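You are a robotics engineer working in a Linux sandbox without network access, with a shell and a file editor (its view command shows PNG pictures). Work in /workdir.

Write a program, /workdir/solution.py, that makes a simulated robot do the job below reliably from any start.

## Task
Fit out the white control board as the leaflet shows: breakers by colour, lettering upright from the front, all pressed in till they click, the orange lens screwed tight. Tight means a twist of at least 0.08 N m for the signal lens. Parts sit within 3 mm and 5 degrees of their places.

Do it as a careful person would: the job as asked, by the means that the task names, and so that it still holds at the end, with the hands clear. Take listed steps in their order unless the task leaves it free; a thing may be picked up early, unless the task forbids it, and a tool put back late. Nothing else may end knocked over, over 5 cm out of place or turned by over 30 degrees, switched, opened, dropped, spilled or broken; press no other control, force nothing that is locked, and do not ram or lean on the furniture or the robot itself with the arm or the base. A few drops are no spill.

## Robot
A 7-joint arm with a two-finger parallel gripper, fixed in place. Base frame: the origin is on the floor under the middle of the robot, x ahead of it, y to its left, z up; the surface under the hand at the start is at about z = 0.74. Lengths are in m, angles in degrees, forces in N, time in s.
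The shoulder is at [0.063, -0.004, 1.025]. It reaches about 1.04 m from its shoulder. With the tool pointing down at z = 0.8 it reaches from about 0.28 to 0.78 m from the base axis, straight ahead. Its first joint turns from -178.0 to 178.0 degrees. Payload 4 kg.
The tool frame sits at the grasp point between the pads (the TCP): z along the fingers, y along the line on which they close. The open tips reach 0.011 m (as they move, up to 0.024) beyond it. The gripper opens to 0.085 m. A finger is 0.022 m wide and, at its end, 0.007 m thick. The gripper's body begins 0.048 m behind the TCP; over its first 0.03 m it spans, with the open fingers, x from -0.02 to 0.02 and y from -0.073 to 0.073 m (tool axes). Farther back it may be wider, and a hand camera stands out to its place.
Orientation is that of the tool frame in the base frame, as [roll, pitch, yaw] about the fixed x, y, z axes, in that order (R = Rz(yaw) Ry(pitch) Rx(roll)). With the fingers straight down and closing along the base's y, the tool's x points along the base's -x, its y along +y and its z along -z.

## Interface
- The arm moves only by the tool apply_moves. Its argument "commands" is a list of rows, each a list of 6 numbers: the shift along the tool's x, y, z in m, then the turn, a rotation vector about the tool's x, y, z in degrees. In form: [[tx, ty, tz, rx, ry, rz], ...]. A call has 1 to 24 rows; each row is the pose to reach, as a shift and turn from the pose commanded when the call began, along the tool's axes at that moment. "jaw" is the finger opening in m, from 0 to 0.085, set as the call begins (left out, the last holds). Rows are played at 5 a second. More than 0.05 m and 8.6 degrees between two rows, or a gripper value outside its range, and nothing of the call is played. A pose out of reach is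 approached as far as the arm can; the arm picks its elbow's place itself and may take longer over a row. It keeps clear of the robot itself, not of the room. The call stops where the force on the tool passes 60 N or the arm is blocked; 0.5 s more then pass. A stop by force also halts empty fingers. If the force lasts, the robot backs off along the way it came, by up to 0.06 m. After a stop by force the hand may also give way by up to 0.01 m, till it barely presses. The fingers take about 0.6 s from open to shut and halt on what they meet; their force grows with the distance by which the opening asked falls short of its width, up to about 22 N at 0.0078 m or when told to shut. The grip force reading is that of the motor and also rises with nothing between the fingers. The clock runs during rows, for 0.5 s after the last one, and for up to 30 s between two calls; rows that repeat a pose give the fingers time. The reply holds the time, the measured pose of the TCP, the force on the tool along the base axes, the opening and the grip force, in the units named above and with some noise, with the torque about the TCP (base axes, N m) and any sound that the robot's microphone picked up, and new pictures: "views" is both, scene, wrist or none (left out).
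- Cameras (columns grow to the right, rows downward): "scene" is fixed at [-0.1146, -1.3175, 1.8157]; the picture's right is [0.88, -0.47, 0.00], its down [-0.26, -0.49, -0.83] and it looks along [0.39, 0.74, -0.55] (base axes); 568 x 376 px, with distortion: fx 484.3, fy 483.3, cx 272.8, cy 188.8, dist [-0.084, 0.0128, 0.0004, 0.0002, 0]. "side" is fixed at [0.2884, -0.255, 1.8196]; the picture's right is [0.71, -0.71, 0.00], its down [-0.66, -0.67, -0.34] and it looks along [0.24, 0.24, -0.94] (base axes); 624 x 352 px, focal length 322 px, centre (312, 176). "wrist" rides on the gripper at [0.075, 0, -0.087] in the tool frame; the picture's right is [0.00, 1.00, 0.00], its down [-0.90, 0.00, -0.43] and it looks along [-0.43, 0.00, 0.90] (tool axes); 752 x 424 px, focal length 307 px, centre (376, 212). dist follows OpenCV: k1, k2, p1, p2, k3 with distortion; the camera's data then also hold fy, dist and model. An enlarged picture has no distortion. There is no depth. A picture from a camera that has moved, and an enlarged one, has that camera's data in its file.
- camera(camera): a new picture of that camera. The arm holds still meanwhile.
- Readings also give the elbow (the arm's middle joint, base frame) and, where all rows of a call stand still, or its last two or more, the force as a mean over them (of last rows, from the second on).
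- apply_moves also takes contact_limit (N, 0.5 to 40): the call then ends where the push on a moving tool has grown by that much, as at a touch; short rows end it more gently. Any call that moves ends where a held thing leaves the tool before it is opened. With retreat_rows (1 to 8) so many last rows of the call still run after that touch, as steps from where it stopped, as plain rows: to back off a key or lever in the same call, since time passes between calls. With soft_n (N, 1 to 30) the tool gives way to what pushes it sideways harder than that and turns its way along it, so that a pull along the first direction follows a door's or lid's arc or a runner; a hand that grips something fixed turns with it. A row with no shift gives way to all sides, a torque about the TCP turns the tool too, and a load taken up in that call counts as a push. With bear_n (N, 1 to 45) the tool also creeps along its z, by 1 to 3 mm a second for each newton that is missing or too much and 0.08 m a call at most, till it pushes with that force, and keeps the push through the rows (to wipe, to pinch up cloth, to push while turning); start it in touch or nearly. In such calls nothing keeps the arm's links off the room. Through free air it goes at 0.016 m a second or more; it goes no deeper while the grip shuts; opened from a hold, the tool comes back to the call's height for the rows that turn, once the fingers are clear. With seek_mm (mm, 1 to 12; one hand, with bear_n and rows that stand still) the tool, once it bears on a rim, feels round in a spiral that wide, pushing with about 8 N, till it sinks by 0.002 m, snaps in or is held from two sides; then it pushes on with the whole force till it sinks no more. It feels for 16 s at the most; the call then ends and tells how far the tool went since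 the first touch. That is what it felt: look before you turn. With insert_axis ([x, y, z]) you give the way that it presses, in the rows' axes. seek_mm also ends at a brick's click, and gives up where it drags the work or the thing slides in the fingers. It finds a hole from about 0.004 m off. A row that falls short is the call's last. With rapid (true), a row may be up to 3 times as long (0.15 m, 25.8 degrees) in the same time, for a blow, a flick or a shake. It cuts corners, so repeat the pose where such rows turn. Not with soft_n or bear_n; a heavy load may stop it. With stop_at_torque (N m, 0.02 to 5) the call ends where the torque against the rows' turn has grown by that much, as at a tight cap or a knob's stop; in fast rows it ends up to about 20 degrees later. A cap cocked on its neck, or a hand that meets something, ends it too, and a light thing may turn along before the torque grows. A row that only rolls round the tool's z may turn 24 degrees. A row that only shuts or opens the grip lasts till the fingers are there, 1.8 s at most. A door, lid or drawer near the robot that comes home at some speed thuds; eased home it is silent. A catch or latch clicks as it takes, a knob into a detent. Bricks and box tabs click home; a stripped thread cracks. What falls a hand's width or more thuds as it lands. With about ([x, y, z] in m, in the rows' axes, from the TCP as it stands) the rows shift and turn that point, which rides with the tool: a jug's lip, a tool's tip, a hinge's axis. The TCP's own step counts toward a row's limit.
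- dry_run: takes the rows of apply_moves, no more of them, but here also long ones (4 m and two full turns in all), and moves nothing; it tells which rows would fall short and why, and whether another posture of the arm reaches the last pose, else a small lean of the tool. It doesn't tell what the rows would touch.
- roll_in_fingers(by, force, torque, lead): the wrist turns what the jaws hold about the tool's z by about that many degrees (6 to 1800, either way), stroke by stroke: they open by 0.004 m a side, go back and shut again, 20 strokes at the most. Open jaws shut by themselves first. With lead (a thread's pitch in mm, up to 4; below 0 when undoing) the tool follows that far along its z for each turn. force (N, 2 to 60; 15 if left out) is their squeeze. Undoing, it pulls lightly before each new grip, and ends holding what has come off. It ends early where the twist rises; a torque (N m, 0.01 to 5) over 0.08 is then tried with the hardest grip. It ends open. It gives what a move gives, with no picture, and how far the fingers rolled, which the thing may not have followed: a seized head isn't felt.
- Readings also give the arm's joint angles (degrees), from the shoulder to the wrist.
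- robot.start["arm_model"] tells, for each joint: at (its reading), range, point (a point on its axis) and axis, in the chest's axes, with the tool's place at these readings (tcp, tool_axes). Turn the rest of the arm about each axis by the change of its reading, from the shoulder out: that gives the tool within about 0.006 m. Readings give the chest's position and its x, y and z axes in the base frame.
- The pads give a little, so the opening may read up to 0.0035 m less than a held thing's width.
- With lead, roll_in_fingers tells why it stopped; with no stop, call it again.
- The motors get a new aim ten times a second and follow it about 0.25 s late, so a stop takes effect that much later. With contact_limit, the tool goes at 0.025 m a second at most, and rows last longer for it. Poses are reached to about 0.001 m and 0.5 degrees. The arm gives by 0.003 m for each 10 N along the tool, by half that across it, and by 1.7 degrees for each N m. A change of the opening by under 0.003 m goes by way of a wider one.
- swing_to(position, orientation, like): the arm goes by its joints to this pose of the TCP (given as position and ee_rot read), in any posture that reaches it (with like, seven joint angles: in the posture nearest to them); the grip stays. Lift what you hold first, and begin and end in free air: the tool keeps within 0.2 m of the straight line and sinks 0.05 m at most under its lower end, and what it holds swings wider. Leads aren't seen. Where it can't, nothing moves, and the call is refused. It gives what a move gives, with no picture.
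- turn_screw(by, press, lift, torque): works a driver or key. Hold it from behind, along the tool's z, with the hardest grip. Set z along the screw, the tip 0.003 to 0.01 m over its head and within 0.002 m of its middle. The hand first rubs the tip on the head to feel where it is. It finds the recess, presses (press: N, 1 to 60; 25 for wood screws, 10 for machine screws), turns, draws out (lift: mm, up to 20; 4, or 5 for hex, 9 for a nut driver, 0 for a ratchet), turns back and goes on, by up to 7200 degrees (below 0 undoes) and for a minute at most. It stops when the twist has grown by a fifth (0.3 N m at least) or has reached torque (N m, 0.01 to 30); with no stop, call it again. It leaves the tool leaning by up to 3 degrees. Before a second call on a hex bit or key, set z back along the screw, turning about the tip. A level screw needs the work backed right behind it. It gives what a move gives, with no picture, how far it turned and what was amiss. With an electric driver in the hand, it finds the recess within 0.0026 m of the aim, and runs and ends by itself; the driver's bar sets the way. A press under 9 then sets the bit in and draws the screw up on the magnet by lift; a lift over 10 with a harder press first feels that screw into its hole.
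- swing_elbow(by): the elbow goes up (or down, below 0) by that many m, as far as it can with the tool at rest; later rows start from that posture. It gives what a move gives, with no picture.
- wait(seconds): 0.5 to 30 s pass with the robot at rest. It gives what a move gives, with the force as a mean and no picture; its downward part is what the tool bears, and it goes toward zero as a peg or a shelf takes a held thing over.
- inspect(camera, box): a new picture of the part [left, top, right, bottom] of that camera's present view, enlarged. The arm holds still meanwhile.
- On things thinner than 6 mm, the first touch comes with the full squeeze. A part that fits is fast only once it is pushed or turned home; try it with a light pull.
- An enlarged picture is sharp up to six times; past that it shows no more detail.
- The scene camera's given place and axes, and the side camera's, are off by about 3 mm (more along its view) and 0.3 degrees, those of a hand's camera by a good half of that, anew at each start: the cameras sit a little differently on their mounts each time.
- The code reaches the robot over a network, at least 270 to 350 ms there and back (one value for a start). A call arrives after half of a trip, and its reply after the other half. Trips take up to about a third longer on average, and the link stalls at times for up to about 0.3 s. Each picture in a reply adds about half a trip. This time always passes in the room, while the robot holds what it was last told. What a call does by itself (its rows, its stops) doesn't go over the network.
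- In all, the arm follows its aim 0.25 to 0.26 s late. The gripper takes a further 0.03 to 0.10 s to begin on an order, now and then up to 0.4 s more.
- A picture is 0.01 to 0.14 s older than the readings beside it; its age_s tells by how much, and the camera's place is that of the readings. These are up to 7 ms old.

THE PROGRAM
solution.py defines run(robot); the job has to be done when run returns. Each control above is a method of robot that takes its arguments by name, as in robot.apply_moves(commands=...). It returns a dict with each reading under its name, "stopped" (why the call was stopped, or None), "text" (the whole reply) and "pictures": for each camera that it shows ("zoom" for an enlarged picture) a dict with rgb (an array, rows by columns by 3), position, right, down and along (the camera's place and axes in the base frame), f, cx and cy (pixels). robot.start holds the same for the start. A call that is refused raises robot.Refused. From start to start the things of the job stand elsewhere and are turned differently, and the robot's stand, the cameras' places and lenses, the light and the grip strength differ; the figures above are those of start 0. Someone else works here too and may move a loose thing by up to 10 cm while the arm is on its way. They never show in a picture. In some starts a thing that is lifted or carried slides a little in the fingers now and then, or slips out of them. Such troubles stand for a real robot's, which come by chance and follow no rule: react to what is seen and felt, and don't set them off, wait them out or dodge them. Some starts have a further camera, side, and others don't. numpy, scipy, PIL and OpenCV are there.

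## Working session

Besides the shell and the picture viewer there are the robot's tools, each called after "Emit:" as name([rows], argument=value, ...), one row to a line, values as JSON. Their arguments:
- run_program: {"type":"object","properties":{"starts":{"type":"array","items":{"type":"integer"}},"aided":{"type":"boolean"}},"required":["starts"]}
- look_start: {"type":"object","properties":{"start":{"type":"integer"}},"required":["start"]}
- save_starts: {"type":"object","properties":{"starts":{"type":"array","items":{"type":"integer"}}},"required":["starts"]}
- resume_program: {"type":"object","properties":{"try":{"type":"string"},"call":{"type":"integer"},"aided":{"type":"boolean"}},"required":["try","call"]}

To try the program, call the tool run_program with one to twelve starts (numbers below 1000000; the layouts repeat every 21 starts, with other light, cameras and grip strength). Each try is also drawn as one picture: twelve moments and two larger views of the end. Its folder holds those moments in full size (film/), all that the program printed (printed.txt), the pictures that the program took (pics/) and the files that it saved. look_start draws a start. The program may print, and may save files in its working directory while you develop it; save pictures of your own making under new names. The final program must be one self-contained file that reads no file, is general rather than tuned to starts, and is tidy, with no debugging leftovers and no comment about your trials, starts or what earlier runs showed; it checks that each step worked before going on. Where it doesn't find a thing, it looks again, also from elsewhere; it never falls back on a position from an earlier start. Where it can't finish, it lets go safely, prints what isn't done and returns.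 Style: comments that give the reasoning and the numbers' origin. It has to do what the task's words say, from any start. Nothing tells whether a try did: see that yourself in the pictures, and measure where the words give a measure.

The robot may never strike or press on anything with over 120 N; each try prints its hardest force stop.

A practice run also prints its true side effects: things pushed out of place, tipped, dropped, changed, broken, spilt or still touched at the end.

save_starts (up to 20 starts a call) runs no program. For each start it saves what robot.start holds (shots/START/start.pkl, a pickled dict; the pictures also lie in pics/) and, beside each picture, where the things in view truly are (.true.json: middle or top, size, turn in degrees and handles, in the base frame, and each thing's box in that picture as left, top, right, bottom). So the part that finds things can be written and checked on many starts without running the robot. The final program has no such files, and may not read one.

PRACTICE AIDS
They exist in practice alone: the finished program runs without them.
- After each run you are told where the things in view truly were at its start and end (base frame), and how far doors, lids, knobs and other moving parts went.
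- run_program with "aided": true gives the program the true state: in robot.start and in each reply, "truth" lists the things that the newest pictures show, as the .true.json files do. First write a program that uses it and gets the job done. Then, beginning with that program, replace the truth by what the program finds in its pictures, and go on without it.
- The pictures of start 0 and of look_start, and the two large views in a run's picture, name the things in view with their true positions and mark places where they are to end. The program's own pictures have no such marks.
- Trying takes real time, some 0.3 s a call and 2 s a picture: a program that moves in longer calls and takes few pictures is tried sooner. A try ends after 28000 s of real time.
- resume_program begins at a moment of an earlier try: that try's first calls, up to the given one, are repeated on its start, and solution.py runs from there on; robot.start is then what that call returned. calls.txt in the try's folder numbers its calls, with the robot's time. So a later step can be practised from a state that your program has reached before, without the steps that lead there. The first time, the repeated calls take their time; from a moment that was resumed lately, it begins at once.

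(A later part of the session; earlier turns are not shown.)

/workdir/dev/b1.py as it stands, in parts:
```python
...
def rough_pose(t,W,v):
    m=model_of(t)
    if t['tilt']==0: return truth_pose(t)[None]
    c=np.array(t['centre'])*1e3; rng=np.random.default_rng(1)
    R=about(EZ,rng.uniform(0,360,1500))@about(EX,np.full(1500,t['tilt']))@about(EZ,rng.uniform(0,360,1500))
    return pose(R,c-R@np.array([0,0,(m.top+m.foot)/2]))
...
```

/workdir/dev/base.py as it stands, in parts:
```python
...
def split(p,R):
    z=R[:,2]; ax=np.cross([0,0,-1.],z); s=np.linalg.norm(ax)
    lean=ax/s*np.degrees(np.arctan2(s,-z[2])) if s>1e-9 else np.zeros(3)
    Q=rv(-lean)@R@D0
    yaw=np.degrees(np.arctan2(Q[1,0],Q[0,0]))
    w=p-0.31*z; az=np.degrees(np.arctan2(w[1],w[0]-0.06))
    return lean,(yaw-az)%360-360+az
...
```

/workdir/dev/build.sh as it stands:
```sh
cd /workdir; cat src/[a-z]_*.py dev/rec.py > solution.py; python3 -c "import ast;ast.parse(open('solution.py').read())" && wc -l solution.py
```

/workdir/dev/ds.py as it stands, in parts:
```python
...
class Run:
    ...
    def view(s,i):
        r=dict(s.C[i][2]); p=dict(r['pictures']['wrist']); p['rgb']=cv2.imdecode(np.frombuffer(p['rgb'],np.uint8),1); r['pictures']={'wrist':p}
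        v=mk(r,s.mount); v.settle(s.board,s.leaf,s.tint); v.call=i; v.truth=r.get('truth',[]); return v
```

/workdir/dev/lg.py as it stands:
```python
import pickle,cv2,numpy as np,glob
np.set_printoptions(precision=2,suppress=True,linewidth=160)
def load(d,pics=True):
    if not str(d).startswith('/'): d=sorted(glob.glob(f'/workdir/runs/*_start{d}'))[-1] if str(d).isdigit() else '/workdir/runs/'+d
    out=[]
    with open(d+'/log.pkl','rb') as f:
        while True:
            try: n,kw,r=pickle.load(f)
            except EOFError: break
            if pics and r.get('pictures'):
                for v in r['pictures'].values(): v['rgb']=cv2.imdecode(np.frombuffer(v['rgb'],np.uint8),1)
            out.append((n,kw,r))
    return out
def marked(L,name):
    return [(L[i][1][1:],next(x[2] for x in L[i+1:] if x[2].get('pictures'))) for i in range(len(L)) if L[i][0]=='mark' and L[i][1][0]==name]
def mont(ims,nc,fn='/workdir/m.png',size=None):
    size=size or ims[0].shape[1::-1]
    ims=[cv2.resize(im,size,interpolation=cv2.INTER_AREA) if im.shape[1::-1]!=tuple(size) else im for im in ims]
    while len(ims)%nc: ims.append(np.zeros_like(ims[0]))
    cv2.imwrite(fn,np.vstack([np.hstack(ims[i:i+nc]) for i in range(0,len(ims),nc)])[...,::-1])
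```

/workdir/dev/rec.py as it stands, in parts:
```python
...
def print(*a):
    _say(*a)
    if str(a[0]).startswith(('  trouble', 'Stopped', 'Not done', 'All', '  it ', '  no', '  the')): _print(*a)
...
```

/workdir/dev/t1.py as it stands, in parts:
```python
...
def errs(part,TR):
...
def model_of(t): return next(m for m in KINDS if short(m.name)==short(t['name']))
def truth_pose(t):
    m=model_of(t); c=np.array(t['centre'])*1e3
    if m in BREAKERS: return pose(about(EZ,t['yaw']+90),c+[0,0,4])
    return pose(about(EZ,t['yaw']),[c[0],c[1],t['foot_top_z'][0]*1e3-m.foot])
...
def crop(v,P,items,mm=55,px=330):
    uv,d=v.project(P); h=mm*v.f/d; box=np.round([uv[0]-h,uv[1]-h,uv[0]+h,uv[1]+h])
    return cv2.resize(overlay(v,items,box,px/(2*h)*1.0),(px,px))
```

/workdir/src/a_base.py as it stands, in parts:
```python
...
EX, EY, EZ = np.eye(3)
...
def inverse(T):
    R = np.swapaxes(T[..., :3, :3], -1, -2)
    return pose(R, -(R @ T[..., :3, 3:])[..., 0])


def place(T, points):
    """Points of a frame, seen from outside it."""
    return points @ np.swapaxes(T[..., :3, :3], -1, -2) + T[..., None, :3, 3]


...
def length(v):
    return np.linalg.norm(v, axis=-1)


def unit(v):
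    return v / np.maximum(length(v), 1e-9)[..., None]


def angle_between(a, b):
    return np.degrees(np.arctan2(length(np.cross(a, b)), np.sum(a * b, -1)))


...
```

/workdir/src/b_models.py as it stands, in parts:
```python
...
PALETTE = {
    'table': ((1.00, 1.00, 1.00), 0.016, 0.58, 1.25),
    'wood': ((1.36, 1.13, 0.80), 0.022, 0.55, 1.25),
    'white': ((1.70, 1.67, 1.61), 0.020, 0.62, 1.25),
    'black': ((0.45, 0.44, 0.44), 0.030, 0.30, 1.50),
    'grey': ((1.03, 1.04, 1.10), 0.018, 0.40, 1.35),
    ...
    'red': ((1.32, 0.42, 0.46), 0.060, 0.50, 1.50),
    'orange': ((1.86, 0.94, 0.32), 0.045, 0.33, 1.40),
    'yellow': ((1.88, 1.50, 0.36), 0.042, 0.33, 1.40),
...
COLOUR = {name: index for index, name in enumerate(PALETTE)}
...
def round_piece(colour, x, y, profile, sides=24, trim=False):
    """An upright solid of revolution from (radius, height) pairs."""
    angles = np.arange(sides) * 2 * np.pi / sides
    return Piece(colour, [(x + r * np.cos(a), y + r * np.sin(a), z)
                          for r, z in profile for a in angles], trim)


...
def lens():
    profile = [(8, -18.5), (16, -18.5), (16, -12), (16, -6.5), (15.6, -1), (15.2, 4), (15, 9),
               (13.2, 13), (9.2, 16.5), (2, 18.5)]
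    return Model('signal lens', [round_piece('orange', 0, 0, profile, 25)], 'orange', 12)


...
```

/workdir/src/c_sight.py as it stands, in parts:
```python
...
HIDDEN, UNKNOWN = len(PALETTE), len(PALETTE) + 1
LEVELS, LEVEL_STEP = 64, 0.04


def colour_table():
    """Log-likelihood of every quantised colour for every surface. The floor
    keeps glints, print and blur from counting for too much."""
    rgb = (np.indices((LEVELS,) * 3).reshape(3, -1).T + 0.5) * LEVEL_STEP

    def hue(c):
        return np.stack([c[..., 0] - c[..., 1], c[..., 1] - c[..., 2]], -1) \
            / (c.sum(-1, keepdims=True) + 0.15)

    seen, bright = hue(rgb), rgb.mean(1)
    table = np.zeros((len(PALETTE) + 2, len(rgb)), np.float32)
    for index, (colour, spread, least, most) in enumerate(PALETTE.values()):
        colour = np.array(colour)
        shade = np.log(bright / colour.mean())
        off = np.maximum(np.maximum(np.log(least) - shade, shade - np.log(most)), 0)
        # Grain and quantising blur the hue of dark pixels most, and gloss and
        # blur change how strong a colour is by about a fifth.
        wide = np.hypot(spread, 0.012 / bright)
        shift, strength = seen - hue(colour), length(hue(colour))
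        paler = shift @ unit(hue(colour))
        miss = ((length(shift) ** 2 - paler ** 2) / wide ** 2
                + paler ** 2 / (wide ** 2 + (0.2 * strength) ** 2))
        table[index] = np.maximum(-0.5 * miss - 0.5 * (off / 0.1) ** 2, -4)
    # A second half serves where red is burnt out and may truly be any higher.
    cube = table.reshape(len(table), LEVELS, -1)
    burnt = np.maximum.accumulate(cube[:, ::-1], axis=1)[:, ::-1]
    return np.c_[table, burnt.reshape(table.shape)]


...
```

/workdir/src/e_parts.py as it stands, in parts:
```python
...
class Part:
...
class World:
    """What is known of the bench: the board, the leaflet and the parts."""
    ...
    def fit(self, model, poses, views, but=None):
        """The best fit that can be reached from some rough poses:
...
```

```bash
cd /workdir; cat src/h_job.py dev/rec.py; cat dev/b1.py dev/b1r.py dev/b1.sh dev/ds.py
```

```text
# ------------------------------------------------------------------ the job

# Where the camera sits in the tool's frame, as stated.
CAMERA = np.array([75.0, 0.0, -87.0])
# Camera places in the board's frame, with the hand's yaw and pitch. Together they
# cover the table, and the hand's half turn among them calibrates the mount.
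SURVEY = [((28, 320, 360), -90, -20), ((28, 80, 340), -90, -15), ((-12, 0, 330), -180, -12),
          ((28, -80, 340), -270, -15), ((28, -320, 360), -270, -20)]
CLOSER = [((x, y, 250), -180, -15) for x, ys in ((-150, (-400, -150, 150, 400)), (100, (400, 200, -200, -400)))
          for y in ys]


def lookout(eye, yaw, pitch):
    """The tool's pose that puts the camera at eye; a pitch of -25 looks plumb."""
    R = tool_down(yaw, pitch)
    return within_reach(pose(R, eye - R @ CAMERA))


class Job:
    def __init__(self, robot):
        self.robot, self.arm = robot, Arm(robot)
        self.hand = self.world = None

    def find_board(self):
        """From high up, then from five nearer places: the board, the mount, the parts."""
        arm = self.arm
        picture = self.robot.start['pictures']['wrist']
        mount = pose(p=camera_axes(picture).T @ (1000 * np.array(picture['position']) - arm.pose[:3, 3]))

        def view():
            return View(arm.reply['pictures']['wrist'], arm.pose, arm.opening, mount)

        # The leaflet, the tallest thing on the table, ends at z = 1010.
        arm.move(within_reach(shifted(arm.aim, max(1130 - arm.aim[2, 3], 0) * EZ)), jaw=85)
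        for x, y in ((620, 0), (560, 250), (560, -250), (480, 0)):
            arm.swing_to(lookout(np.array([x, y, 1270]), -180, -25))
            arm.play([arm.aim], hold=1, picture=True)
            views = [view()]
            match, board = spot_board(views[0])
            if match > 0.55:
                break
        else:
            raise Trouble('the board is not in sight')
        tint = views[0].settle(board, Boxes(), None)
        for spot, yaw, pitch in SURVEY:
            goal = lookout(place(board, np.array([spot]))[0], yaw, pitch)
            if arm.play(within_reach(line(arm.aim, goal, arm.roll)), hold=2, picture=True):
                raise Trouble(arm.stopped)
            arm.take_bearing()
            views.append(view())
            views[-1].settle(board, Boxes(), tint)
        board, mount, share = calibrate(views, board, mount)
        if share < 0.25:
            raise Trouble("the board's edges are not where they should be")
        leaflet = find_leaflet(views, board)
        for each in views:
            each.settle(board, leaflet, tint)
        self.world = World(board, leaflet)
        self.hand = Hand(arm, self.world, mount, tint)
        self.world.search_all(views)

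    def look_round(self, model, near=None):
        """Look till no part of this kind is missing: where one was lost, then over
        the whole table, then closer."""
        world, views = self.world, []
        spots = [(place(world.board, np.array([spot]))[0], yaw, pitch) for spot, yaw, pitch in SURVEY + CLOSER]
        if near is not None:
            heading = np.degrees(np.arctan2(near[1], near[0])) - 180
            spots[:0] = [(np.r_[near[:2] + shift, world.board[2, 3] + 300], heading + yaw, -20)
                         for shift, yaw in (((-20, 0), 0), ((-40, -70), 50), ((-40, 70), -50))]
        for spot in spots:
            try:
                views.append(self.hand.look_from(lookout(*spot)))
            except Trouble as trouble:
                print('  no look from there:', trouble)
                continue
            world.review(views[-1])
            # Two views settle a pose much better than one.
            if len(views) > 1:
                world.search_all(views[-3:])
                for colour in {model.key, model.pieces[0].colour} - {model.key}:
                    world.search(model, views[-3:], colour)
                if not world.missing(model):
                    return

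    def approach(self, seat):
        """Plan a move and look at its part from the stand-off, till the two agree."""
        hand, world = self.hand, self.world
        move = hand.planner.next_move(seat)
        for _ in range(5):
            part, planned = move.part, move.tool
            self.last_seen = part.centre
            view = hand.look_from(planned @ pose(p=-STAND_OFF * EZ))
            world.review(view, part)
            if not world.refit(part, view):
                world.parts.remove(part)
                raise Trouble('the %s is not where it was' % part.model.name)
            world.search_all([view])
            again = hand.planner.adjust(move)
            if again:
                return again
            move = hand.planner.next_move(seat)
        raise Trouble('the plan does not settle')

    def deliver(self, seat):
        """Put the part held into a seat and let go."""
        hand, part = self.hand, self.hand.part
        self.last_seen = None
        clicked = True
        if seat.kind == 'bench':
            hand.set_down(seat, hand.bring(seat))
        elif seat.kind == 'socket':
            hand.screw(seat)
        else:
            clicked = hand.insert(seat) or seat.kind == 'holder'
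        hand.let_go()
        part.pose, part.views, part.stops = self.world.board @ seat.pose, [], part.stops + 1
        self.world.parts.append(part)
        hand.rise()
        if not clicked or self.arm.heard('pop'):
            clicked, proud = hand.press(part)
            print('  pressed', clicked, proud)
            if not clicked:
                raise Trouble('it did not click')
        if seat in SEATS:
            part.seat = seat

    def recover(self):
        """After trouble: empty the hand safely and bring it clear."""
        arm, hand = self.arm, self.hand
        if hand.part:
            self.last_seen = hand.held()[:3, 3]
        if hand.part and arm.opening > hand.width - 4.5:
            if hand.put_back():
                return
        hand.let_go()
        hand.rise(60)

    def fill(self, seat):
        """Work at one seat till it is done or eight tries have failed."""
        world, self.last_seen = self.world, None
        for _ in range(10):
            if any(part.seat is seat for part in world.parts):
                return True
            try:
                if world.missing(seat.model) and (self.last_seen is not None or not any(
                        part.model is seat.model for part in world.loose())):
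                    self.look_round(seat.model, self.last_seen)
                    self.last_seen = None
                if not any(part.model is seat.model for part in world.loose()):
                    print('  no %s is to be seen' % seat.model.name)
                    return False
                self.arm.raise_elbow()
                move = self.approach(seat)
                print('%s%s' % (move.seat, '' if move.seat is seat else ', on the way'))
                self.hand.pick(move)
                self.deliver(move.seat)
            except (Trouble, self.robot.Refused) as trouble:
                print('  trouble:', trouble)
                self.recover()
                if 'no grip' in str(trouble):
                    return False
        return any(part.seat is seat for part in world.parts)

    def work(self):
        self.find_board()
        undone = [seat for seat in SEATS if not self.fill(seat)]
        self.hand.look_from(lookout(place(self.world.board, np.array([SURVEY[2][0]]))[0], *SURVEY[2][1:]))
        return undone


def run(robot):
    job = Job(robot)
    try:
        undone = job.work()
    except (Trouble, robot.Refused) as trouble:
        print('Stopped:', trouble)
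        undone = [seat for seat in SEATS if not job.world or all(part.seat is not seat for part in job.world.parts)]
    for seat in undone:
        print('Not done:', seat)
    if not undone:
        print('All %d parts are in.' % len(SEATS))


# ---- dev only
import pickle as _pk, time as _time
np.set_printoptions(precision=1, suppress=True, linewidth=200)
class _Rec:
    def __init__(s, robot):
        s._r = robot; s.Refused = robot.Refused; s._n = 0; s._f = open('log.pkl', 'wb'); s.truth = None; s.t = 0
        s.start = s._keep('start', {}, robot.start)
    def _keep(s, name, kw, r):
        q = dict(r); s.t = r.get('time', s.t)
        if r.get('pictures'):
            q['pictures'] = {k: dict(v, rgb=cv2.imencode('.png', v['rgb'])[1].tobytes()) for k, v in r['pictures'].items() if k in ('wrist', 'zoom')}
        _pk.dump((name, kw, q), s._f); s._f.flush(); s._n += 1
        if r.get('truth'): s.truth = r['truth']
        return {k: v for k, v in r.items() if k != 'truth'}
    def mark(s, *a):
        _pk.dump(('mark', a, {}), s._f); s._f.flush()
    def __getattr__(s, name):
        f = getattr(s._r, name)
        return lambda **kw: s._keep(name, kw, f(**kw))
_R = [None]; _log = open('dev.txt', 'w'); _print = print
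def _say(*a):
    _print('[%d %.0f]' % (_R[0]._n - 1, _R[0].t), *a, file=_log, flush=True)
def print(*a):
    _say(*a)
    if str(a[0]).startswith(('  trouble', 'Stopped', 'Not done', 'All', '  it ', '  no', '  the')): _print(*a)
def _wrap(cls, name, after):
    f = getattr(cls, name)
    def g(self, *a, **k):
        r = f(self, *a, **k); after(self, r, *a, **k); return r
    setattr(cls, name, g)
def _rel(A, B, T):
    return np.r_[T[:3, :3].T @ (B[:3, 3] - A[:3, 3]), T[:3, :3].T @ turn_vector(B[:3, :3] @ A[:3, :3].T)]
def _true(h):
    tr = _R[0].truth
    if not tr: return ''
    m = h.part.model; P = h.held(); mid = place(P, np.array([[0, 0, (m.top + m.foot) / 2]]))[0]
    t = min(tr, key=lambda t: length(mid - 1e3 * np.array(t['centre'])))
    return 'TRUE %s tilt %d/%.0f' % (h.arm.pose[:3, :3].T @ (1e3 * np.array(t['centre']) - mid), t['tilt'], angle_between(P[:3, 2], EZ))
def _hold(h, r):
    k, ks, s, ss, e = h.dbg; T = h.arm.pose
    _say('    hold kept %.2f' % ks, _rel(e, k, T), 'slid %.2f' % ss, _rel(e, s, T), 'used', 'exp' if np.allclose(h.held(), e) else 'kept' if np.allclose(h.held(), k) else 'SLID', 'open %.1f' % h.arm.opening, _true(h))
    _R[0].mark('hold', KINDS.index(h.part.model), h.held(), e, h.mount, h.world.board, h.tint)
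_wrap(Hand, 'measure_hold', _hold)
def _low(h, r, seat=None, home=None, *a):
    if h.part:
        S = h.world.board @ seat.pose if isinstance(seat, Seat) else h._S
        h._S = S
        _say('    at', (h.held()[:3, 3] - S[:3, 3]), 'tilt %.1f' % angle_between(h.held()[:3, 2], S[:3, 2]), 'F', h.arm.force, 'M', h.arm.reply['moment'], h.arm.sounds, (h.arm.stopped or '')[:40], 'lean %.0f' % angle_between(h.arm.pose[:3, 2], -EZ))
for _n in ('lower', 'bear_down', 'feel_in'): _wrap(Hand, _n, _low)
_refit = World.refit
def _refit2(w, part, view):
    before = part.pose; r = _refit(w, part, view)
    _say('    refit', part.model.name, r, _rel(before, part.pose, np.eye(4)), len(part.views), np.round(w.last, 2).tolist(), 'at', part.centre - w.board[:3, 3], 'tilt %.0f' % angle_between(part.pose[:3, 2], EZ))
    return r
World.refit = _refit2
_search = World.search
def _search2(w, model, views, colour=None):
    n = len(w.parts); _search(w, model, views, colour)
    for p in w.parts[n:]: _say('    found', model.name, p.centre - w.board[:3, 3], 'tilt %.0f' % angle_between(p.pose[:3, 2], EZ), len(p.views))
World.search = _search2
_wrap(Hand, 'pick', lambda h, r, m: _say('    picked cost %.1f w %.0f/%.0f lean %.0f open %.1f' % (m.own_cost, m.width, m.opening, angle_between(m.tool[:3, 2], -EZ), h.arm.opening), 'miss', _rel(m.tool, h.arm.pose, m.tool), 'F', h.arm.force, 'j', np.round(h.arm.reply['joint angles'])))
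_wrap(Hand, 'pick', lambda h, r, m: _R[0].mark('pick', KINDS.index(h.part.model), h.held(), h.held(), h.mount, h.world.board, h.tint))
_run = run
def run(robot):
    t = _time.time(); c = _time.process_time()
    r = _R[0] = _Rec(robot)
    try: _run(r)
    finally: _print('calls', r._n, 'sim %.0f real %.0f cpu %.0f' % (r.t, _time.time() - t, _time.process_time() - c))
"""single-view benchmark: every loose true part near the camera: fit from a perturbed/rough pose, and agreement"""
from ds import *
import json
def rough_pose(t,W,v):
    m=model_of(t)
    if t['tilt']==0: return truth_pose(t)[None]
    c=np.array(t['centre'])*1e3; rng=np.random.default_rng(1)
    R=about(EZ,rng.uniform(0,360,1500))@about(EX,np.full(1500,t['tilt']))@about(EZ,rng.uniform(0,360,1500))
    return pose(R,c-R@np.array([0,0,(m.top+m.foot)/2]))
rows=[]
for s in sys.argv[1:]:
    R=Run(s)
    for i in R.pics[6:]:
        r=R.C[i][2]
        if r['opening']<0.083: continue
        v=R.view(i); W=World(R.board,R.leaf)
        ups={id(t):Part(model_of(t),truth_pose(t),[]) for t in v.truth if t['tilt']==0}
        W.parts=list(ups.values())
        near=sorted(v.truth,key=lambda t:length(np.array(t['centre'])*1e3-place(v.tool,np.array([[0,0,110.]]))[0]))[:2]
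        for k,t in enumerate(near):
            c=np.array(t['centre'])*1e3
            if length(c-v.eye)>300 or not v.shows(v.project(c)[0],25): continue
            p=ups.get(id(t)); m=model_of(t)
            if p and p.model in BREAKERS and p.centre[2]>788 : continue
            ag=W.agreement(p,p.pose,v) if p else None
            if p and ag is None: continue
            res=W.fit(m,rough_pose(t,W,v),[v],p)
            if res:
                _,e,dy,dt=errs(res[1],[t]); 
            else: e,dy,dt=np.ones(3)*99,99,99
            rows.append((int(s),i,k,short(m.name),t['tilt'],round(float(length(e)),1),round(float(dy),1),round(float(dt),1),[round(float(x),2) for x in W.last],ag and [round(float(x),2) for x in ag]))
json.dump(rows,open('/tmp/b1_%s.json'%sys.argv[1],'w'))
import json,glob,numpy as np,sys
rows=[r for f in sorted(glob.glob('/tmp/b1_*.json')) for r in json.load(open(f))]
bad=[r for r in rows if r[5]>2.2 or abs(r[6])>3 or abs(r[7])>4]
weak=[r for r in rows if r[9] and (r[9][0]<.3 or r[9][1]<.35)]
print(len(rows),'bad',len(bad),'(target %d)'%sum(r[2]==0 for r in bad),'none',sum(r[5]>90 for r in rows),'weak',len(weak))
for n in sorted({r[3] for r in rows}): print(n,'%d/%d/%d'%(sum(r[3]==n for r in bad),sum(r[3]==n for r in weak),sum(r[3]==n for r in rows)),end='  ')
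print()
if len(sys.argv)>1:
    for r in bad+[r for r in weak if r not in bad]: print(*r)
cd /workdir/dev; export OMP_NUM_THREADS=1; (python b1.py 42 43 44 45 46 & python b1.py 47 48 49 50; wait); python b1r.py $1
"""data set access for full aided runs"""
import sys; sys.path.insert(0,'/workdir/dev')
from hv import *
class Run:
    def __init__(s,name):
        s.C=calls(load(name,False))
        m=[m for c in s.C for m in c[3] if m[0] in('hold','pick')][0]
        s.mount,s.board,s.tint=m[4:7]
        s.pics=[i for i,c in enumerate(s.C) if i and c[2].get('pictures')]
        s.leaf=Boxes()
        V=[s.view(i) for i in s.pics[:6]]
        s.tint=V[0].settle(s.board,Boxes(),None)
        s.leaf=find_leaflet(V,s.board)
    def view(s,i):
        r=dict(s.C[i][2]); p=dict(r['pictures']['wrist']); p['rgb']=cv2.imdecode(np.frombuffer(p['rgb'],np.uint8),1); r['pictures']={'wrist':p}
        v=mk(r,s.mount); v.settle(s.board,s.leaf,s.tint); v.call=i; v.truth=r.get('truth',[]); return v
```

```bash
cd /workdir/dev; cat c3.py; echo ----; cat c4.py; echo; cat hv.py t6.py both.sh; ls /tmp/*.pkl /tmp/*.npz 2>/dev/null; ls ../runs | tail -12
```

```text
from t1 import *
D=np.vstack([np.load(f) for f in glob.glob('/tmp/col*.npy')]); ims=[]
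for name in ('orange','yellow','green','blue','purple','grey'):
    d=D[D[:,6]==COLOUR[name]]; c=d[:,:3]; im=np.full((420,420,3),255,np.uint8); im2=im.copy()
    h=np.c_[c[:,0]-c[:,1],c[:,1]-c[:,2]]/(c.sum(1,keepdims=True)+.15)
    pt=lambda q:(int(210+q[0]*450),int(210-q[1]*450))
    k=np.array(PALETTE[name][0]); hk=np.r_[k[0]-k[1],k[1]-k[2]]/(k.sum()+.15)
    for q,r,b in zip(h,d,c.mean(1)):
        col=(255,0,0) if r[3]>240 else (0,0,0) if r[10]>-3 else (0,140,255)
        cv2.circle(im,pt(q),0,col,-1); cv2.circle(im2,(int(20+300*(q@hk)/(hk@hk+1e-4)),int(410-b*190)),0,col,-1)
    for n in (name,'wood','table'):
        k=np.array(PALETTE[n][0]); cv2.circle(im,pt(np.r_[k[0]-k[1],k[1]-k[2]]/(k.sum()+.15)),5,(0,200,0),1)
    cv2.putText(im,'%s bad %.2f'%(name,np.mean(d[:,10]<-3)),(5,20),0,.6,(0,0,0),1); cv2.line(im2,(20,0),(20,420),(0,200,0)); cv2.line(im2,(320,0),(320,420),(0,200,0)); cv2.line(im2,(0,220),(420,220),(0,200,0)); ims+=[im,im2]
    print(name,[(s,round(np.mean(d[d[:,7]==s,10]<-3),2)) for s in np.unique(d[:,7]).astype(int).tolist()])
mont(ims,4)
----
from t1 import *
D=np.vstack([np.load(f) for f in glob.glob('/tmp/col*.npy')])
def hue(c): return np.stack([c[...,0]-c[...,1],c[...,1]-c[...,2]],-1)/(c.sum(-1,keepdims=True)+.15)
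sets={}
for name in ('orange','yellow','green','blue','purple'):
    d=D[(D[:,6]==COLOUR[name])&(D[:,3]<235)]; h=hue(d[:,:3])
    if name=='orange':
        a=np.degrees(np.arctan2(h[:,1],h[:,0])); sets['amber']=d[a>37]; sets[name]=d[a<=37]
    else: sets[name]=d
for name,d in sets.items():
    h=hue(d[:,:3]); s=length(h); top=d[:,9]>.7
    print(name,len(d),'bright pct',np.percentile(d[:,:3].mean(1),[.5,2,50,98,99.5]),'top',np.median(d[top,:3],0) if top.any() else '')
    qs=np.percentile(s,[0.5,3,10,30,60,90,100])
    for a,b in zip(qs,qs[1:]):
        k=(s>=a)&(s<=b); m=np.median(h[k],0); p=h[k]@np.array([-m[1],m[0]])/length(m); c=d[k,:3]
        print('   ',m,'perp sd %.3f'%p.std(),np.median(c/c.mean(1,keepdims=True),0))

"""usage: hv.py run call call ... : crops around TCP of the pictures of these calls, with hold overlays"""
import sys; sys.path.insert(0,'/workdir/dev')
from t1 import *
def calls(L):
    out=[]
    for n,kw,r in L:
        if n=='mark': out[-1][3].append(kw)
        else: out.append((n,kw,r,[]))
    return out
if __name__=='__main__':
    C=calls(load(sys.argv[1])); ims=[]
    hm=[m for c in C for m in c[3] if m[0]=='hold'][0]; mount=hm[4]
    for a in sys.argv[2:]:
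        n,kw,r,ms=C[int(a)]; v=mk(r,mount); items=[]
        for m in ms:
            if m[0]=='hold': items.append((KINDS[m[1]].pieces,m[2]))
        P=place(v.tool,np.array([[0,0,22.]]))[0]
        im=crop(v,P,items,45,420); cv2.putText(im,a,(5,20),0,.7,(255,255,0),2); ims.append(im)
    mont(ims,min(3,len(ims)))
from t1 import *
for s in map(int,sys.argv[1:]):
    W,V,mount,tint,L=world_of(s); TR=layout(s%21); t0=time.time(); log=[]
    f0=W.fit
    def fit(model,*a,**k):
        r=f0(model,*a,**k); log.append((short(model.name),W.last,r and r[1],W.all)); return r
    W.fit=fit
    for m in KINDS: W.search(m,V)
    print(s,'found',len(W.parts),'t %.1f'%(time.time()-t0),'fits',len(log),'missing',[m.name for m in KINDS if W.missing(m)])
    for n,q,p,al in log:
        if p in W.parts:
            t,e,dy,dt=errs(p,TR)
            if length(e)>2 or abs(dy)>3 or abs(dt)>4 or q[1]<.5 or q[2]<.6: print('   ',n,np.array(q),e,'%.0f %.0f'%(dy,dt),t['tilt'],len(p.views),' | '.join('%.2f %.2f t%.0f c%.1f'%(a[0],a[1],angle_between(a[2][:3,2],EZ),a[3]) for a in al))
        elif q[1]>.35 and q[2]>.4 and (not p or length(errs(p,TR)[1])>5): print('    rej',n,np.array(q),p and errs(p,TR)[1])
(OMP_NUM_THREADS=1 python3 $1 21 22 23 24 25 26 27 28 29 > /tmp/a.txt 2>&1 &  OMP_NUM_THREADS=1 python3 $1 30 31 32 33 34 36 37 38 39 > /tmp/b.txt 2>&1; wait); cat /tmp/a.txt /tmp/b.txt
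/tmp/w21.pkl
/tmp/w22.pkl
/tmp/w23.pkl
/tmp/w24.pkl
/tmp/w25.pkl
/tmp/w26.pkl
/tmp/w27.pkl
/tmp/w28.pkl
/tmp/w29.pkl
/tmp/w30.pkl
/tmp/w31.pkl
/tmp/w32.pkl
/tmp/w33.pkl
/tmp/w34.pkl
/tmp/w36.pkl
/tmp/w37.pkl
/tmp/w38.pkl
/tmp/w39.pkl
012_start37
012_start38
012_start39
013_start42
014_start43
014_start44
014_start45
014_start46
014_start47
014_start48
014_start49
014_start50
```

```bash
cd /workdir; cp -r src /tmp/src_v14; cp -r src dev/src_v14; python - <<'E'
import re
p='src/b_models.py'; s=open(p).read()
a=s.index("    'orange': ((1.86"); b=s.index("}\nCOLOUR")
s=s[:a]+"""    'orange': ((1.81, 0.91, 0.39), 0.030, 0.22, 1.40),
    'amber': ((1.80, 1.00, 0.20), 0.035, 0.22, 1.45),
    'yellow': ((1.80, 1.51, 0.35), 0.030, 0.22, 1.40),
    'green': ((0.54, 1.26, 0.66), 0.035, 0.18, 1.45),
    'blue': ((0.47, 0.64, 1.45), 0.040, 0.25, 1.50),
    'purple': ((0.80, 0.68, 1.22), 0.028, 0.25, 1.50),
"""+s[b:]
s=s.replace("[round_piece('orange', 0, 0, profile, 25)], 'orange', 12)","[round_piece('amber', 0, 0, profile, 25)], 'amber', 12)")
open(p,'w').write(s)
p='src/c_sight.py'; s=open(p).read()
a=s.index("    table = np.zeros((len(PALETTE) + 2"); b=s.index("    # A second half serves")
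s=s[:a]+"""    table = np.zeros((len(PALETTE) + 2, len(rgb)), np.float32)
    table[:len(PALETTE)] = -4
    for index, (pure, spread, least, most) in enumerate(PALETTE.values()):
        # Pictures are gamma coded, and it is light that mixes.
        light = np.array(pure) ** 2.2
        for gloss, cost in GLOSS if index > COLOUR['red'] else GLOSS[:1]:
            colour = (light + gloss * (light.mean() - light)) ** (1 / 2.2)
            shade = np.log(bright / colour.mean())
            off = np.maximum(np.maximum(np.log(least + gloss) - shade, shade - np.log(most + gloss / 2)), 0)
            # Grain and quantising blur the hue of dark pixels most, and cameras
            # differ by about a fifth in how strong they show a colour.
            wide = np.hypot(spread * (1 - 0.8 * gloss), 0.012 / bright)
            shift, strength = seen - hue(colour), length(hue(colour))
            paler = shift @ unit(hue(colour))
            miss = ((length(shift) ** 2 - paler ** 2) / wide ** 2
                    + paler ** 2 / (wide ** 2 + (0.2 * strength) ** 2))
            table[index] = np.maximum(table[index], -0.5 * miss - 0.5 * (off / 0.1) ** 2 - cost)
"""+s[b:]
s=s.replace("LEVELS, LEVEL_STEP = 64, 0.04\n","""LEVELS, LEVEL_STEP = 64, 0.04
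# Gloss mixes white into the coloured plastics: its share, and how unlikely that is.
GLOSS = ((0.0, 0.0), (0.1, 0.3), (0.25, 0.6), (0.45, 0.9), (0.65, 1.3))
""")
open(p,'w').write(s)
E
bash dev/build.sh; head -20 dev/t1.py; bash dev/b1.sh
```

```text
2096 solution.py
import sys,time,glob; sys.path.insert(0,'/workdir/dev')
from lg import *
for f in sorted(glob.glob('/workdir/src/[a-h]_*.py')): exec(open(f).read())
def tool(r): return pose(Rotation.from_euler('xyz', r['ee_rot'], degrees=True).as_matrix(), 1000*np.array(r['position']))
def mk(r,mount): return View(r['pictures']['wrist'],tool(r),1000*r['opening'],mount)
def calib(L,show=True):
    r=L[0][2]; p=r['pictures']['wrist']; mount=pose(p=camera_axes(p).T@(1000*(p['position']-r['position'])))
    t=time.time(); hv=mk(marked(L,'high')[0][1],mount); sc,board=spot_board(hv); b0=board; t1=time.time()
    V=[hv]+[mk(r,mount) for _,r in marked(L,'survey')]
    tint=hv.settle(board,Boxes(),None)
    for v in V[1:]: v.settle(board,Boxes(),tint)
    board,mount,sh=calibrate(V,board,mount)
    B=[kw[1:] for n,kw,r in L if n=='mark' and kw[0]=='B'][0]
    if show: print('%.2f'%sc,b0[:2,3]-B,board[:3,3]-[*B,759],'%.2f'%turn_vector(board[:3,:3])[2],(inverse(V[1].tool)@V[1].pose)[:3,3],turn_vector(mount[:3,:3]),'%.2f'%sh,'%.1f %.1f'%(t1-t,time.time()-t1))
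    return V,board,mount,tint
if __name__=='__main__':
    for s in range(21,40): print(s,end=' '); calib(load(s))
def overlay(v,items,box=None,k=3,reach=None):
    box=(0,0,*v.size) if box is None else box
    box=[int(b) for b in box]; pad=cv2.copyMakeBorder(v.rgb,300,300,300,300,0)
345 bad 55 (target 24) none 1 weak 4
G 21/0/75  O 15/0/57  Y 13/0/74  com 0/0/8  con 3/3/49  len 2/1/28  rad 1/0/14  reg 0/0/40  
```

```bash
cd /workdir/dev; python b1r.py v | head -62
```

```text
345 bad 55 (target 24) none 1 weak 4
G 21/0/75  O 15/0/57  Y 13/0/74  com 0/0/8  con 3/3/49  len 2/1/28  rad 1/0/14  reg 0/0/40  
42 16 1 Y 0 4.5 0.4 0.0 [3.37, 0.76, 0.87, 0.25] [1.52, 0.76]
42 177 0 G 90 5.7 0.0 -12.9 [4.71, 0.84, 0.95, 0.0] None
42 202 0 Y 90 6.4 0.0 -13.7 [4.22, 0.79, 0.99, 0.0] None
42 241 0 G 90 10.9 0.0 -0.0 [4.14, 0.72, 1.0, 0.25] None
43 104 0 con 0 1.6 1.7 4.4 [1.68, 0.56, 0.77, 0.0] [0.3, 0.46]
43 157 1 G 0 2.5 -2.0 0.0 [2.35, 0.68, 0.69, 0.25] [0.75, 0.41]
43 183 1 G 0 2.9 1.0 15.3 [2.54, 0.83, 0.84, 0.0] [0.73, 0.51]
44 109 1 O 0 3.5 0.4 0.0 [3.83, 0.82, 0.9, 0.25] [1.93, 0.79]
44 127 1 Y 0 5.0 0.4 0.0 [3.64, 0.79, 0.92, 0.25] [1.72, 0.86]
44 142 1 O 0 5.1 -0.3 0.0 [3.92, 1.0, 0.89, 0.25] [1.59, 0.92]
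44 225 0 G 0 3.7 0.7 6.9 [2.54, 0.78, 0.85, 0.0] [0.78, 0.53]
45 494 1 O 13 5.5 -0.3 -13.0 [3.19, 0.73, 0.91, 0.25] None
45 509 1 O 14 33.0 -8.6 79.5 [2.97, 0.53, 1.0, 0.0] None
45 535 1 O 0 2.6 -0.2 0.0 [3.94, 0.97, 0.89, 0.25] [1.69, 0.92]
46 38 1 Y 0 6.0 1.9 90.0 [2.61, 0.81, 0.78, 0.25] [0.64, 0.62]
46 174 1 G 0 8.0 -4.7 0.2 [3.64, 0.92, 0.73, 0.0] [1.74, 0.64]
46 255 1 G 0 2.5 -0.3 0.0 [3.85, 0.91, 0.9, 0.25] [1.81, 0.92]
47 36 0 rad 8 6.0 0.5 -8.0 [4.26, 0.46, 0.98, 0.25] None
47 148 1 G 0 3.4 1.2 15.7 [2.47, 0.8, 0.85, 0.0] [0.63, 0.62]
47 176 0 O 90 7.1 0.0 0.0 [3.56, 0.74, 0.87, 0.25] None
47 176 1 G 0 7.5 -3.6 0.0 [3.79, 0.92, 0.8, 0.25] [1.52, 0.74]
47 262 0 Y 0 3.0 -0.1 3.5 [3.36, 1.0, 0.92, 0.0] [1.33, 0.67]
48 101 1 O 14 3.2 -0.2 2.4 [3.18, 0.92, 0.91, 0.0] None
48 130 1 Y 0 4.0 -1.7 0.0 [3.85, 0.95, 0.92, 0.25] [1.57, 0.96]
48 163 0 O 0 3.1 0.6 0.0 [2.95, 0.82, 0.97, 0.25] [1.06, 0.75]
48 163 1 G 0 2.4 0.6 3.2 [2.79, 0.96, 0.79, 0.0] [0.83, 0.6]
48 185 0 O 14 3.0 0.5 -1.1 [3.08, 0.83, 0.91, 0.0] None
48 196 0 O 90 3.1 0.0 5.2 [3.82, 0.81, 0.94, 0.0] None
48 236 1 Y 0 5.1 0.2 0.0 [3.9, 0.92, 0.86, 0.25] [1.68, 0.83]
48 237 0 G 61 4.0 0.0 2.0 [2.14, 0.81, 0.93, 0.0] None
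48 237 1 Y 0 3.8 1.8 7.3 [3.34, 0.79, 0.8, 0.0] [1.76, 0.86]
48 257 1 con 0 2.4 0.3 0.0 [2.67, 0.61, 0.88, 0.25] [1.13, 0.57]
49 51 1 con 0 2.6 -0.6 4.7 [1.74, 0.82, 0.87, 0.0] [-0.11, 0.46]
49 81 1 O 49 2.3 0.0 0.9 [2.26, 0.67, 0.76, 0.0] None
49 90 0 len 0 4.1 0.0 90.0 [3.05, 0.65, 1.0, 0.6] [1.07, 0.6]
49 126 0 len 0 6.7 0.0 42.5 [2.89, 0.69, 1.0, 0.0] [0.9, 0.64]
49 127 1 O 49 6.8 0.0 54.9 [2.04, 0.64, 0.86, 0.0] None
49 187 1 Y 0 2.8 0.4 0.0 [3.57, 0.83, 0.9, 0.25] [1.58, 0.78]
49 202 1 Y 0 3.8 -1.0 0.0 [2.12, 0.61, 0.82, 0.25] [0.54, 0.52]
49 217 1 G 0 2.8 1.4 16.2 [2.34, 0.75, 0.86, 0.0] [0.7, 0.62]
49 242 0 O 50 171.5 99.0 99.0 [0.61, 0.27, 0.35, 0.0] None
49 242 1 G 7 6.0 -2.9 2.6 [3.77, 0.92, 0.87, 0.0] None
49 245 0 G 7 3.5 -0.5 -7.0 [2.05, 0.55, 0.9, 0.25] None
49 246 0 Y 0 3.0 0.8 8.4 [2.29, 0.79, 0.96, 0.0] [0.59, 0.42]
49 247 0 G 7 3.2 -0.5 1.9 [1.67, 0.57, 0.85, 0.0] None
49 249 0 G 7 5.7 0.6 -7.0 [2.88, 0.87, 0.7, 0.25] None
49 249 1 O 50 3.5 0.0 10.3 [4.31, 0.75, 1.0, 0.0] None
49 250 0 G 7 5.6 -0.3 -7.0 [2.62, 0.79, 0.65, 0.25] None
49 250 1 O 50 4.3 0.0 12.2 [3.98, 0.69, 0.93, 0.0] None
49 262 1 G 0 5.4 0.6 0.0 [2.23, 0.73, 0.63, 0.25] [0.32, 0.69]
49 274 1 G 0 2.8 -0.2 0.0 [3.33, 0.76, 0.91, 0.25] [1.44, 0.71]
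49 301 0 G 0 3.3 0.0 8.0 [2.76, 0.89, 0.84, 0.0] [0.85, 0.5]
49 323 0 Y 0 2.5 -0.0 0.0 [3.05, 0.86, 0.89, 0.25] [1.12, 0.61]
50 213 0 G 0 2.3 0.3 0.1 [3.34, 0.87, 0.91, 0.25] [1.36, 0.64]
50 239 0 Y 90 1.3 0.0 -5.5 [4.39, 0.8, 0.99, 0.0] None
48 151 0 con 0 1.4 -0.1 0.0 [2.57, 0.92, 0.83, 0.25] [0.24, 0.88]
49 111 0 len 0 1.5 0.0 0.0 [2.82, 0.7, 1.0, 0.6] [0.98, 0.32]
49 175 0 con 0 0.7 0.3 0.0 [2.18, 0.86, 0.83, 0.25] [-0.16, 0.82]
```

```bash
cd /workdir/dev; sed -n 20,60p t1.py; cat > b2.py <<'E'
"""b2.py start:call:k ... show benchmark cases"""
from ds import *
exec(open('b1.py').read().split('rows=[]')[0].split('import json')[1])
ims=[]; RR={}
for a in sys.argv[1:]:
    s,i,k=a.split(':'); i=int(i); k=int(k); R=RR.get(s) or RR.setdefault(s,Run(s))
    v=R.view(i); W=World(R.board,R.leaf)
    ups={id(t):Part(model_of(t),truth_pose(t),[]) for t in v.truth if t['tilt']==0}
    W.parts=list(ups.values())
    t=sorted(v.truth,key=lambda t:length(np.array(t['centre'])*1e3-place(v.tool,np.array([[0,0,110.]]))[0]))[k]
    c=np.array(t['centre'])*1e3; p=ups.get(id(t)); m=model_of(t)
    res=W.fit(m,rough_pose(t,W,v),[v],p)
    print(a,place(inverse(R.board),c[None])[0],'err',res and errs(res[1],[t])[1],' | '.join('%.2f %.2f t%.0f c%.2f e%.1f'%(a[0],a[1],angle_between(a[2][:3,2],EZ),a[3],length(errs(Part(m,a[2],[]),[t])[1])) for a in W.all))
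    im=crop(v,c,[(m.pieces,res[1].pose)] if res else [],32,330); cv2.putText(im,a,(5,20),0,.7,(255,255,0),2); ims.append(im)
mont(ims,4)
E
python b2.py 44:142:1 42:16:1 42:177:0 42:241:0 43:183:1 44:225:0 47:176:0 47:262:0 48:163:0 49:301:0 49:323:0 49:90:0
```

```text
    box=[int(b) for b in box]; pad=cv2.copyMakeBorder(v.rgb,300,300,300,300,0)
    im=cv2.resize(pad[box[1]+300:box[3]+300,box[0]+300:box[2]+300],None,fx=k,fy=k,interpolation=cv2.INTER_CUBIC)
    for pieces,T in items:
        P,N,C=outline(v,pieces,T,2.5); uv=v.project(place(T,P))[0]
        for p in ((uv+.5-box[:2])*k-.5): cv2.circle(im,tuple(np.round(p*8).astype(int)),8,(0,255,255),-1,cv2.LINE_AA,3)
    return im
from lay import layout
def short(n): return n.split()[0][0].upper() if 'breaker' in n else n.split()[-1][:3]
def errs(part,TR):
    m=part.model; mid=place(part.pose,np.array([[0,0,-4. if m in BREAKERS else 2 if m is CONTROLLER else 0]]))[0]
    c=[t for t in TR if short(t['name'])==short(m.name)]
    if not c: return None,np.ones(3)*99,99,99
    t=min(c,key=lambda t:length(mid-np.array(t['centre'])*1e3))
    R=part.pose[:3,:3]; tilt=angle_between(R[:,2],EZ); x=R[:,1] if m in BREAKERS else R[:,0]
    dy=wrap(np.degrees(np.arctan2(x[1],x[0]))-t['yaw']); 
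    if len(m.twins)>1: dy=wrap(2*dy)/2
    if m.is_round or t['tilt']>40: dy=0
    return t,mid-np.array(t['centre'])*1e3,dy,tilt-t['tilt']
def world_of(s,L=None):
    L=L or load(s); V,board,mount,tint=calib(L,False); leaf=find_leaflet(V,board)
    for v in V: v.settle(board,leaf,tint)
    return World(board,leaf),V,mount,tint,L
def model_of(t): return next(m for m in KINDS if short(m.name)==short(t['name']))
def truth_pose(t):
    m=model_of(t); c=np.array(t['centre'])*1e3
    if m in BREAKERS: return pose(about(EZ,t['yaw']+90),c+[0,0,4])
    return pose(about(EZ,t['yaw']),[c[0],c[1],t['foot_top_z'][0]*1e3-m.foot])
def closeviews(L,W,mount,tint):
    out=[]
    for (t,),r in marked(L,'close'):
        v=mk(r,mount); v.settle(W.board,W.leaflet,tint); out.append((t,v))
    return out
def crop(v,P,items,mm=55,px=330):
    uv,d=v.project(P); h=mm*v.f/d; box=np.round([uv[0]-h,uv[1]-h,uv[0]+h,uv[1]+h])
    return cv2.resize(overlay(v,items,box,px/(2*h)*1.0),(px,px))
44:142:1 [ -68.13 -314.81   11.94] err [ 3.57  2.15 -2.94] 3.67 1.00 t0 c0.00 e4.9 | 3.67 1.00 t0 c0.00 e5.1 | 3.92 1.00 t0 c0.25 e5.1 | 1.34 0.20 t90 c0.25 e23.3 | 2.90 0.51 t90 c0.25 e12.0 | 3.60 0.77 t0 c0.45 e0.8
42:16:1 [ -67.59 -354.92   11.87] err [-0.88  3.32 -2.87] 2.80 0.38 t96 c0.00 e23.9 | 3.34 0.85 t2 c0.00 e4.5 | 3.36 0.76 t0 c0.25 e4.5 | 3.21 0.55 t90 c0.25 e27.4 | 2.31 0.45 t90 c0.25 e9.2
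42:177:0 [-29.66   4.09  27.87] err [ 0.19  2.19 -5.27] 4.31 0.67 t69 c0.00 e5.4 | 4.71 0.84 t77 c0.00 e5.7 | 4.32 0.90 t95 c-0.15 e0.5 | 2.81 0.35 t0 c0.25 e4.3 | 4.00 0.59 t90 c0.25 e12.5 | 1.97 0.14 t0 c0.45 e9.6
42:241:0 [-29.66   4.09  27.87] err [ -0.69  -0.08 -10.88] 3.74 0.64 t86 c0.00 e5.2 | 3.87 0.78 t87 c0.00 e3.8 | 3.69 0.77 t88 c-0.15 e3.5 | 2.63 0.75 t0 c0.25 e6.4 | 4.14 0.72 t90 c0.25 e10.9 | 1.60 0.17 t0 c0.45 e9.9
43:183:1 [ -68.19 -274.67   10.97] err [-2.31  1.69 -0.14] 2.17 0.68 t8 c0.00 e3.2 | 1.96 0.60 t5 c0.00 e1.3 | 2.05 0.53 t0 c0.25 e2.0 | 2.23 0.62 t90 c0.25 e4.1 | 2.26 0.56 t0 c0.45 e0.5 | -0.16 0.15 t27 c0.00 e2.6 | 1.87 0.61 t5 c0.00 e1.6 | 1.89 0.56 t7 c0.00 e1.6 | 0.74 0.25 t32 c0.00 e4.3 | 1.89 0.58 t6 c0.00 e1.1 | 2.54 0.83 t15 c0.00 e2.9
44:225:0 [ -68.12 -274.81   11.94] err [ 0.16  2.62 -2.63] 2.54 0.78 t7 c0.00 e3.7 | 2.52 0.77 t7 c0.00 e3.6 | 2.20 0.56 t0 c0.25 e3.1 | 1.97 0.59 t90 c0.25 e5.9 | 2.30 0.53 t0 c0.45 e0.9
47:176:0 [-53.82 206.02  -3.12] err [-1.83 -6.89  0.07] 3.40 0.78 t91 c0.00 e1.8 | 3.41 0.79 t91 c0.00 e1.7 | 1.34 0.17 t0 c0.25 e45.8 | 3.56 0.74 t90 c0.25 e7.1
47:262:0 [ -68.16 -354.97   10.88] err [-0.42  1.93 -2.3 ] 3.36 1.00 t3 c0.00 e3.0 | 2.98 0.82 t1 c0.00 e2.5 | 2.71 0.57 t0 c0.25 e2.1 | 1.19 0.11 t90 c0.25 e14.4 | 2.46 0.62 t90 c0.25 e5.3 | 2.81 0.50 t0 c0.45 e0.2
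48:163:0 [ -68.03 -235.28   11.85] err [-1.06  0.58 -2.84] 2.93 0.84 t6 c0.00 e2.1 | 2.52 0.71 t3 c0.00 e2.6 | 2.95 0.82 t0 c0.25 e3.1 | 2.53 0.65 t90 c0.25 e5.0 | 2.92 0.70 t0 c0.45 e1.0
49:301:0 [ -68.3  -274.78   11.16] err [-0.46  2.53 -2.06] 2.76 0.89 t8 c0.00 e3.3 | 1.97 0.57 t1 c0.00 e2.3 | 2.56 0.72 t0 c0.25 e2.3 | 2.03 0.58 t90 c0.25 e5.0 | 2.43 0.58 t0 c0.45 e0.3
49:323:0 [ -68.3  -354.78   11.16] err [ 0.94  0.88 -2.17] 2.80 0.89 t2 c0.00 e2.3 | 2.79 0.89 t2 c0.00 e2.5 | 3.05 0.86 t0 c0.25 e2.5 | 1.08 0.12 t90 c0.25 e15.8 | 2.39 0.62 t90 c0.25 e5.0 | 2.99 0.72 t0 c0.45 e0.6
49:90:0 [  59.7  -354.77   11.16] err [ 0.85  2.56 -3.14] 2.38 0.45 t51 c0.00 e4.7 | 2.86 0.92 t2 c0.00 e1.5 | 2.45 0.23 t0 c0.60 e4.5 | 3.04 0.61 t90 c0.60 e4.1 | 3.05 0.65 t90 c0.60 e4.1 | 1.77 0.33 t92 c0.00 e4.3 | 2.54 0.67 t82 c0.00 e5.7 | 2.51 0.63 t82 c0.00 e5.2 | 1.71 0.29 t89 c0.00 e5.0 | 2.93 0.77 t74 c0.00 e4.3 | 2.15 0.57 t101 c0.00 e4.1
```

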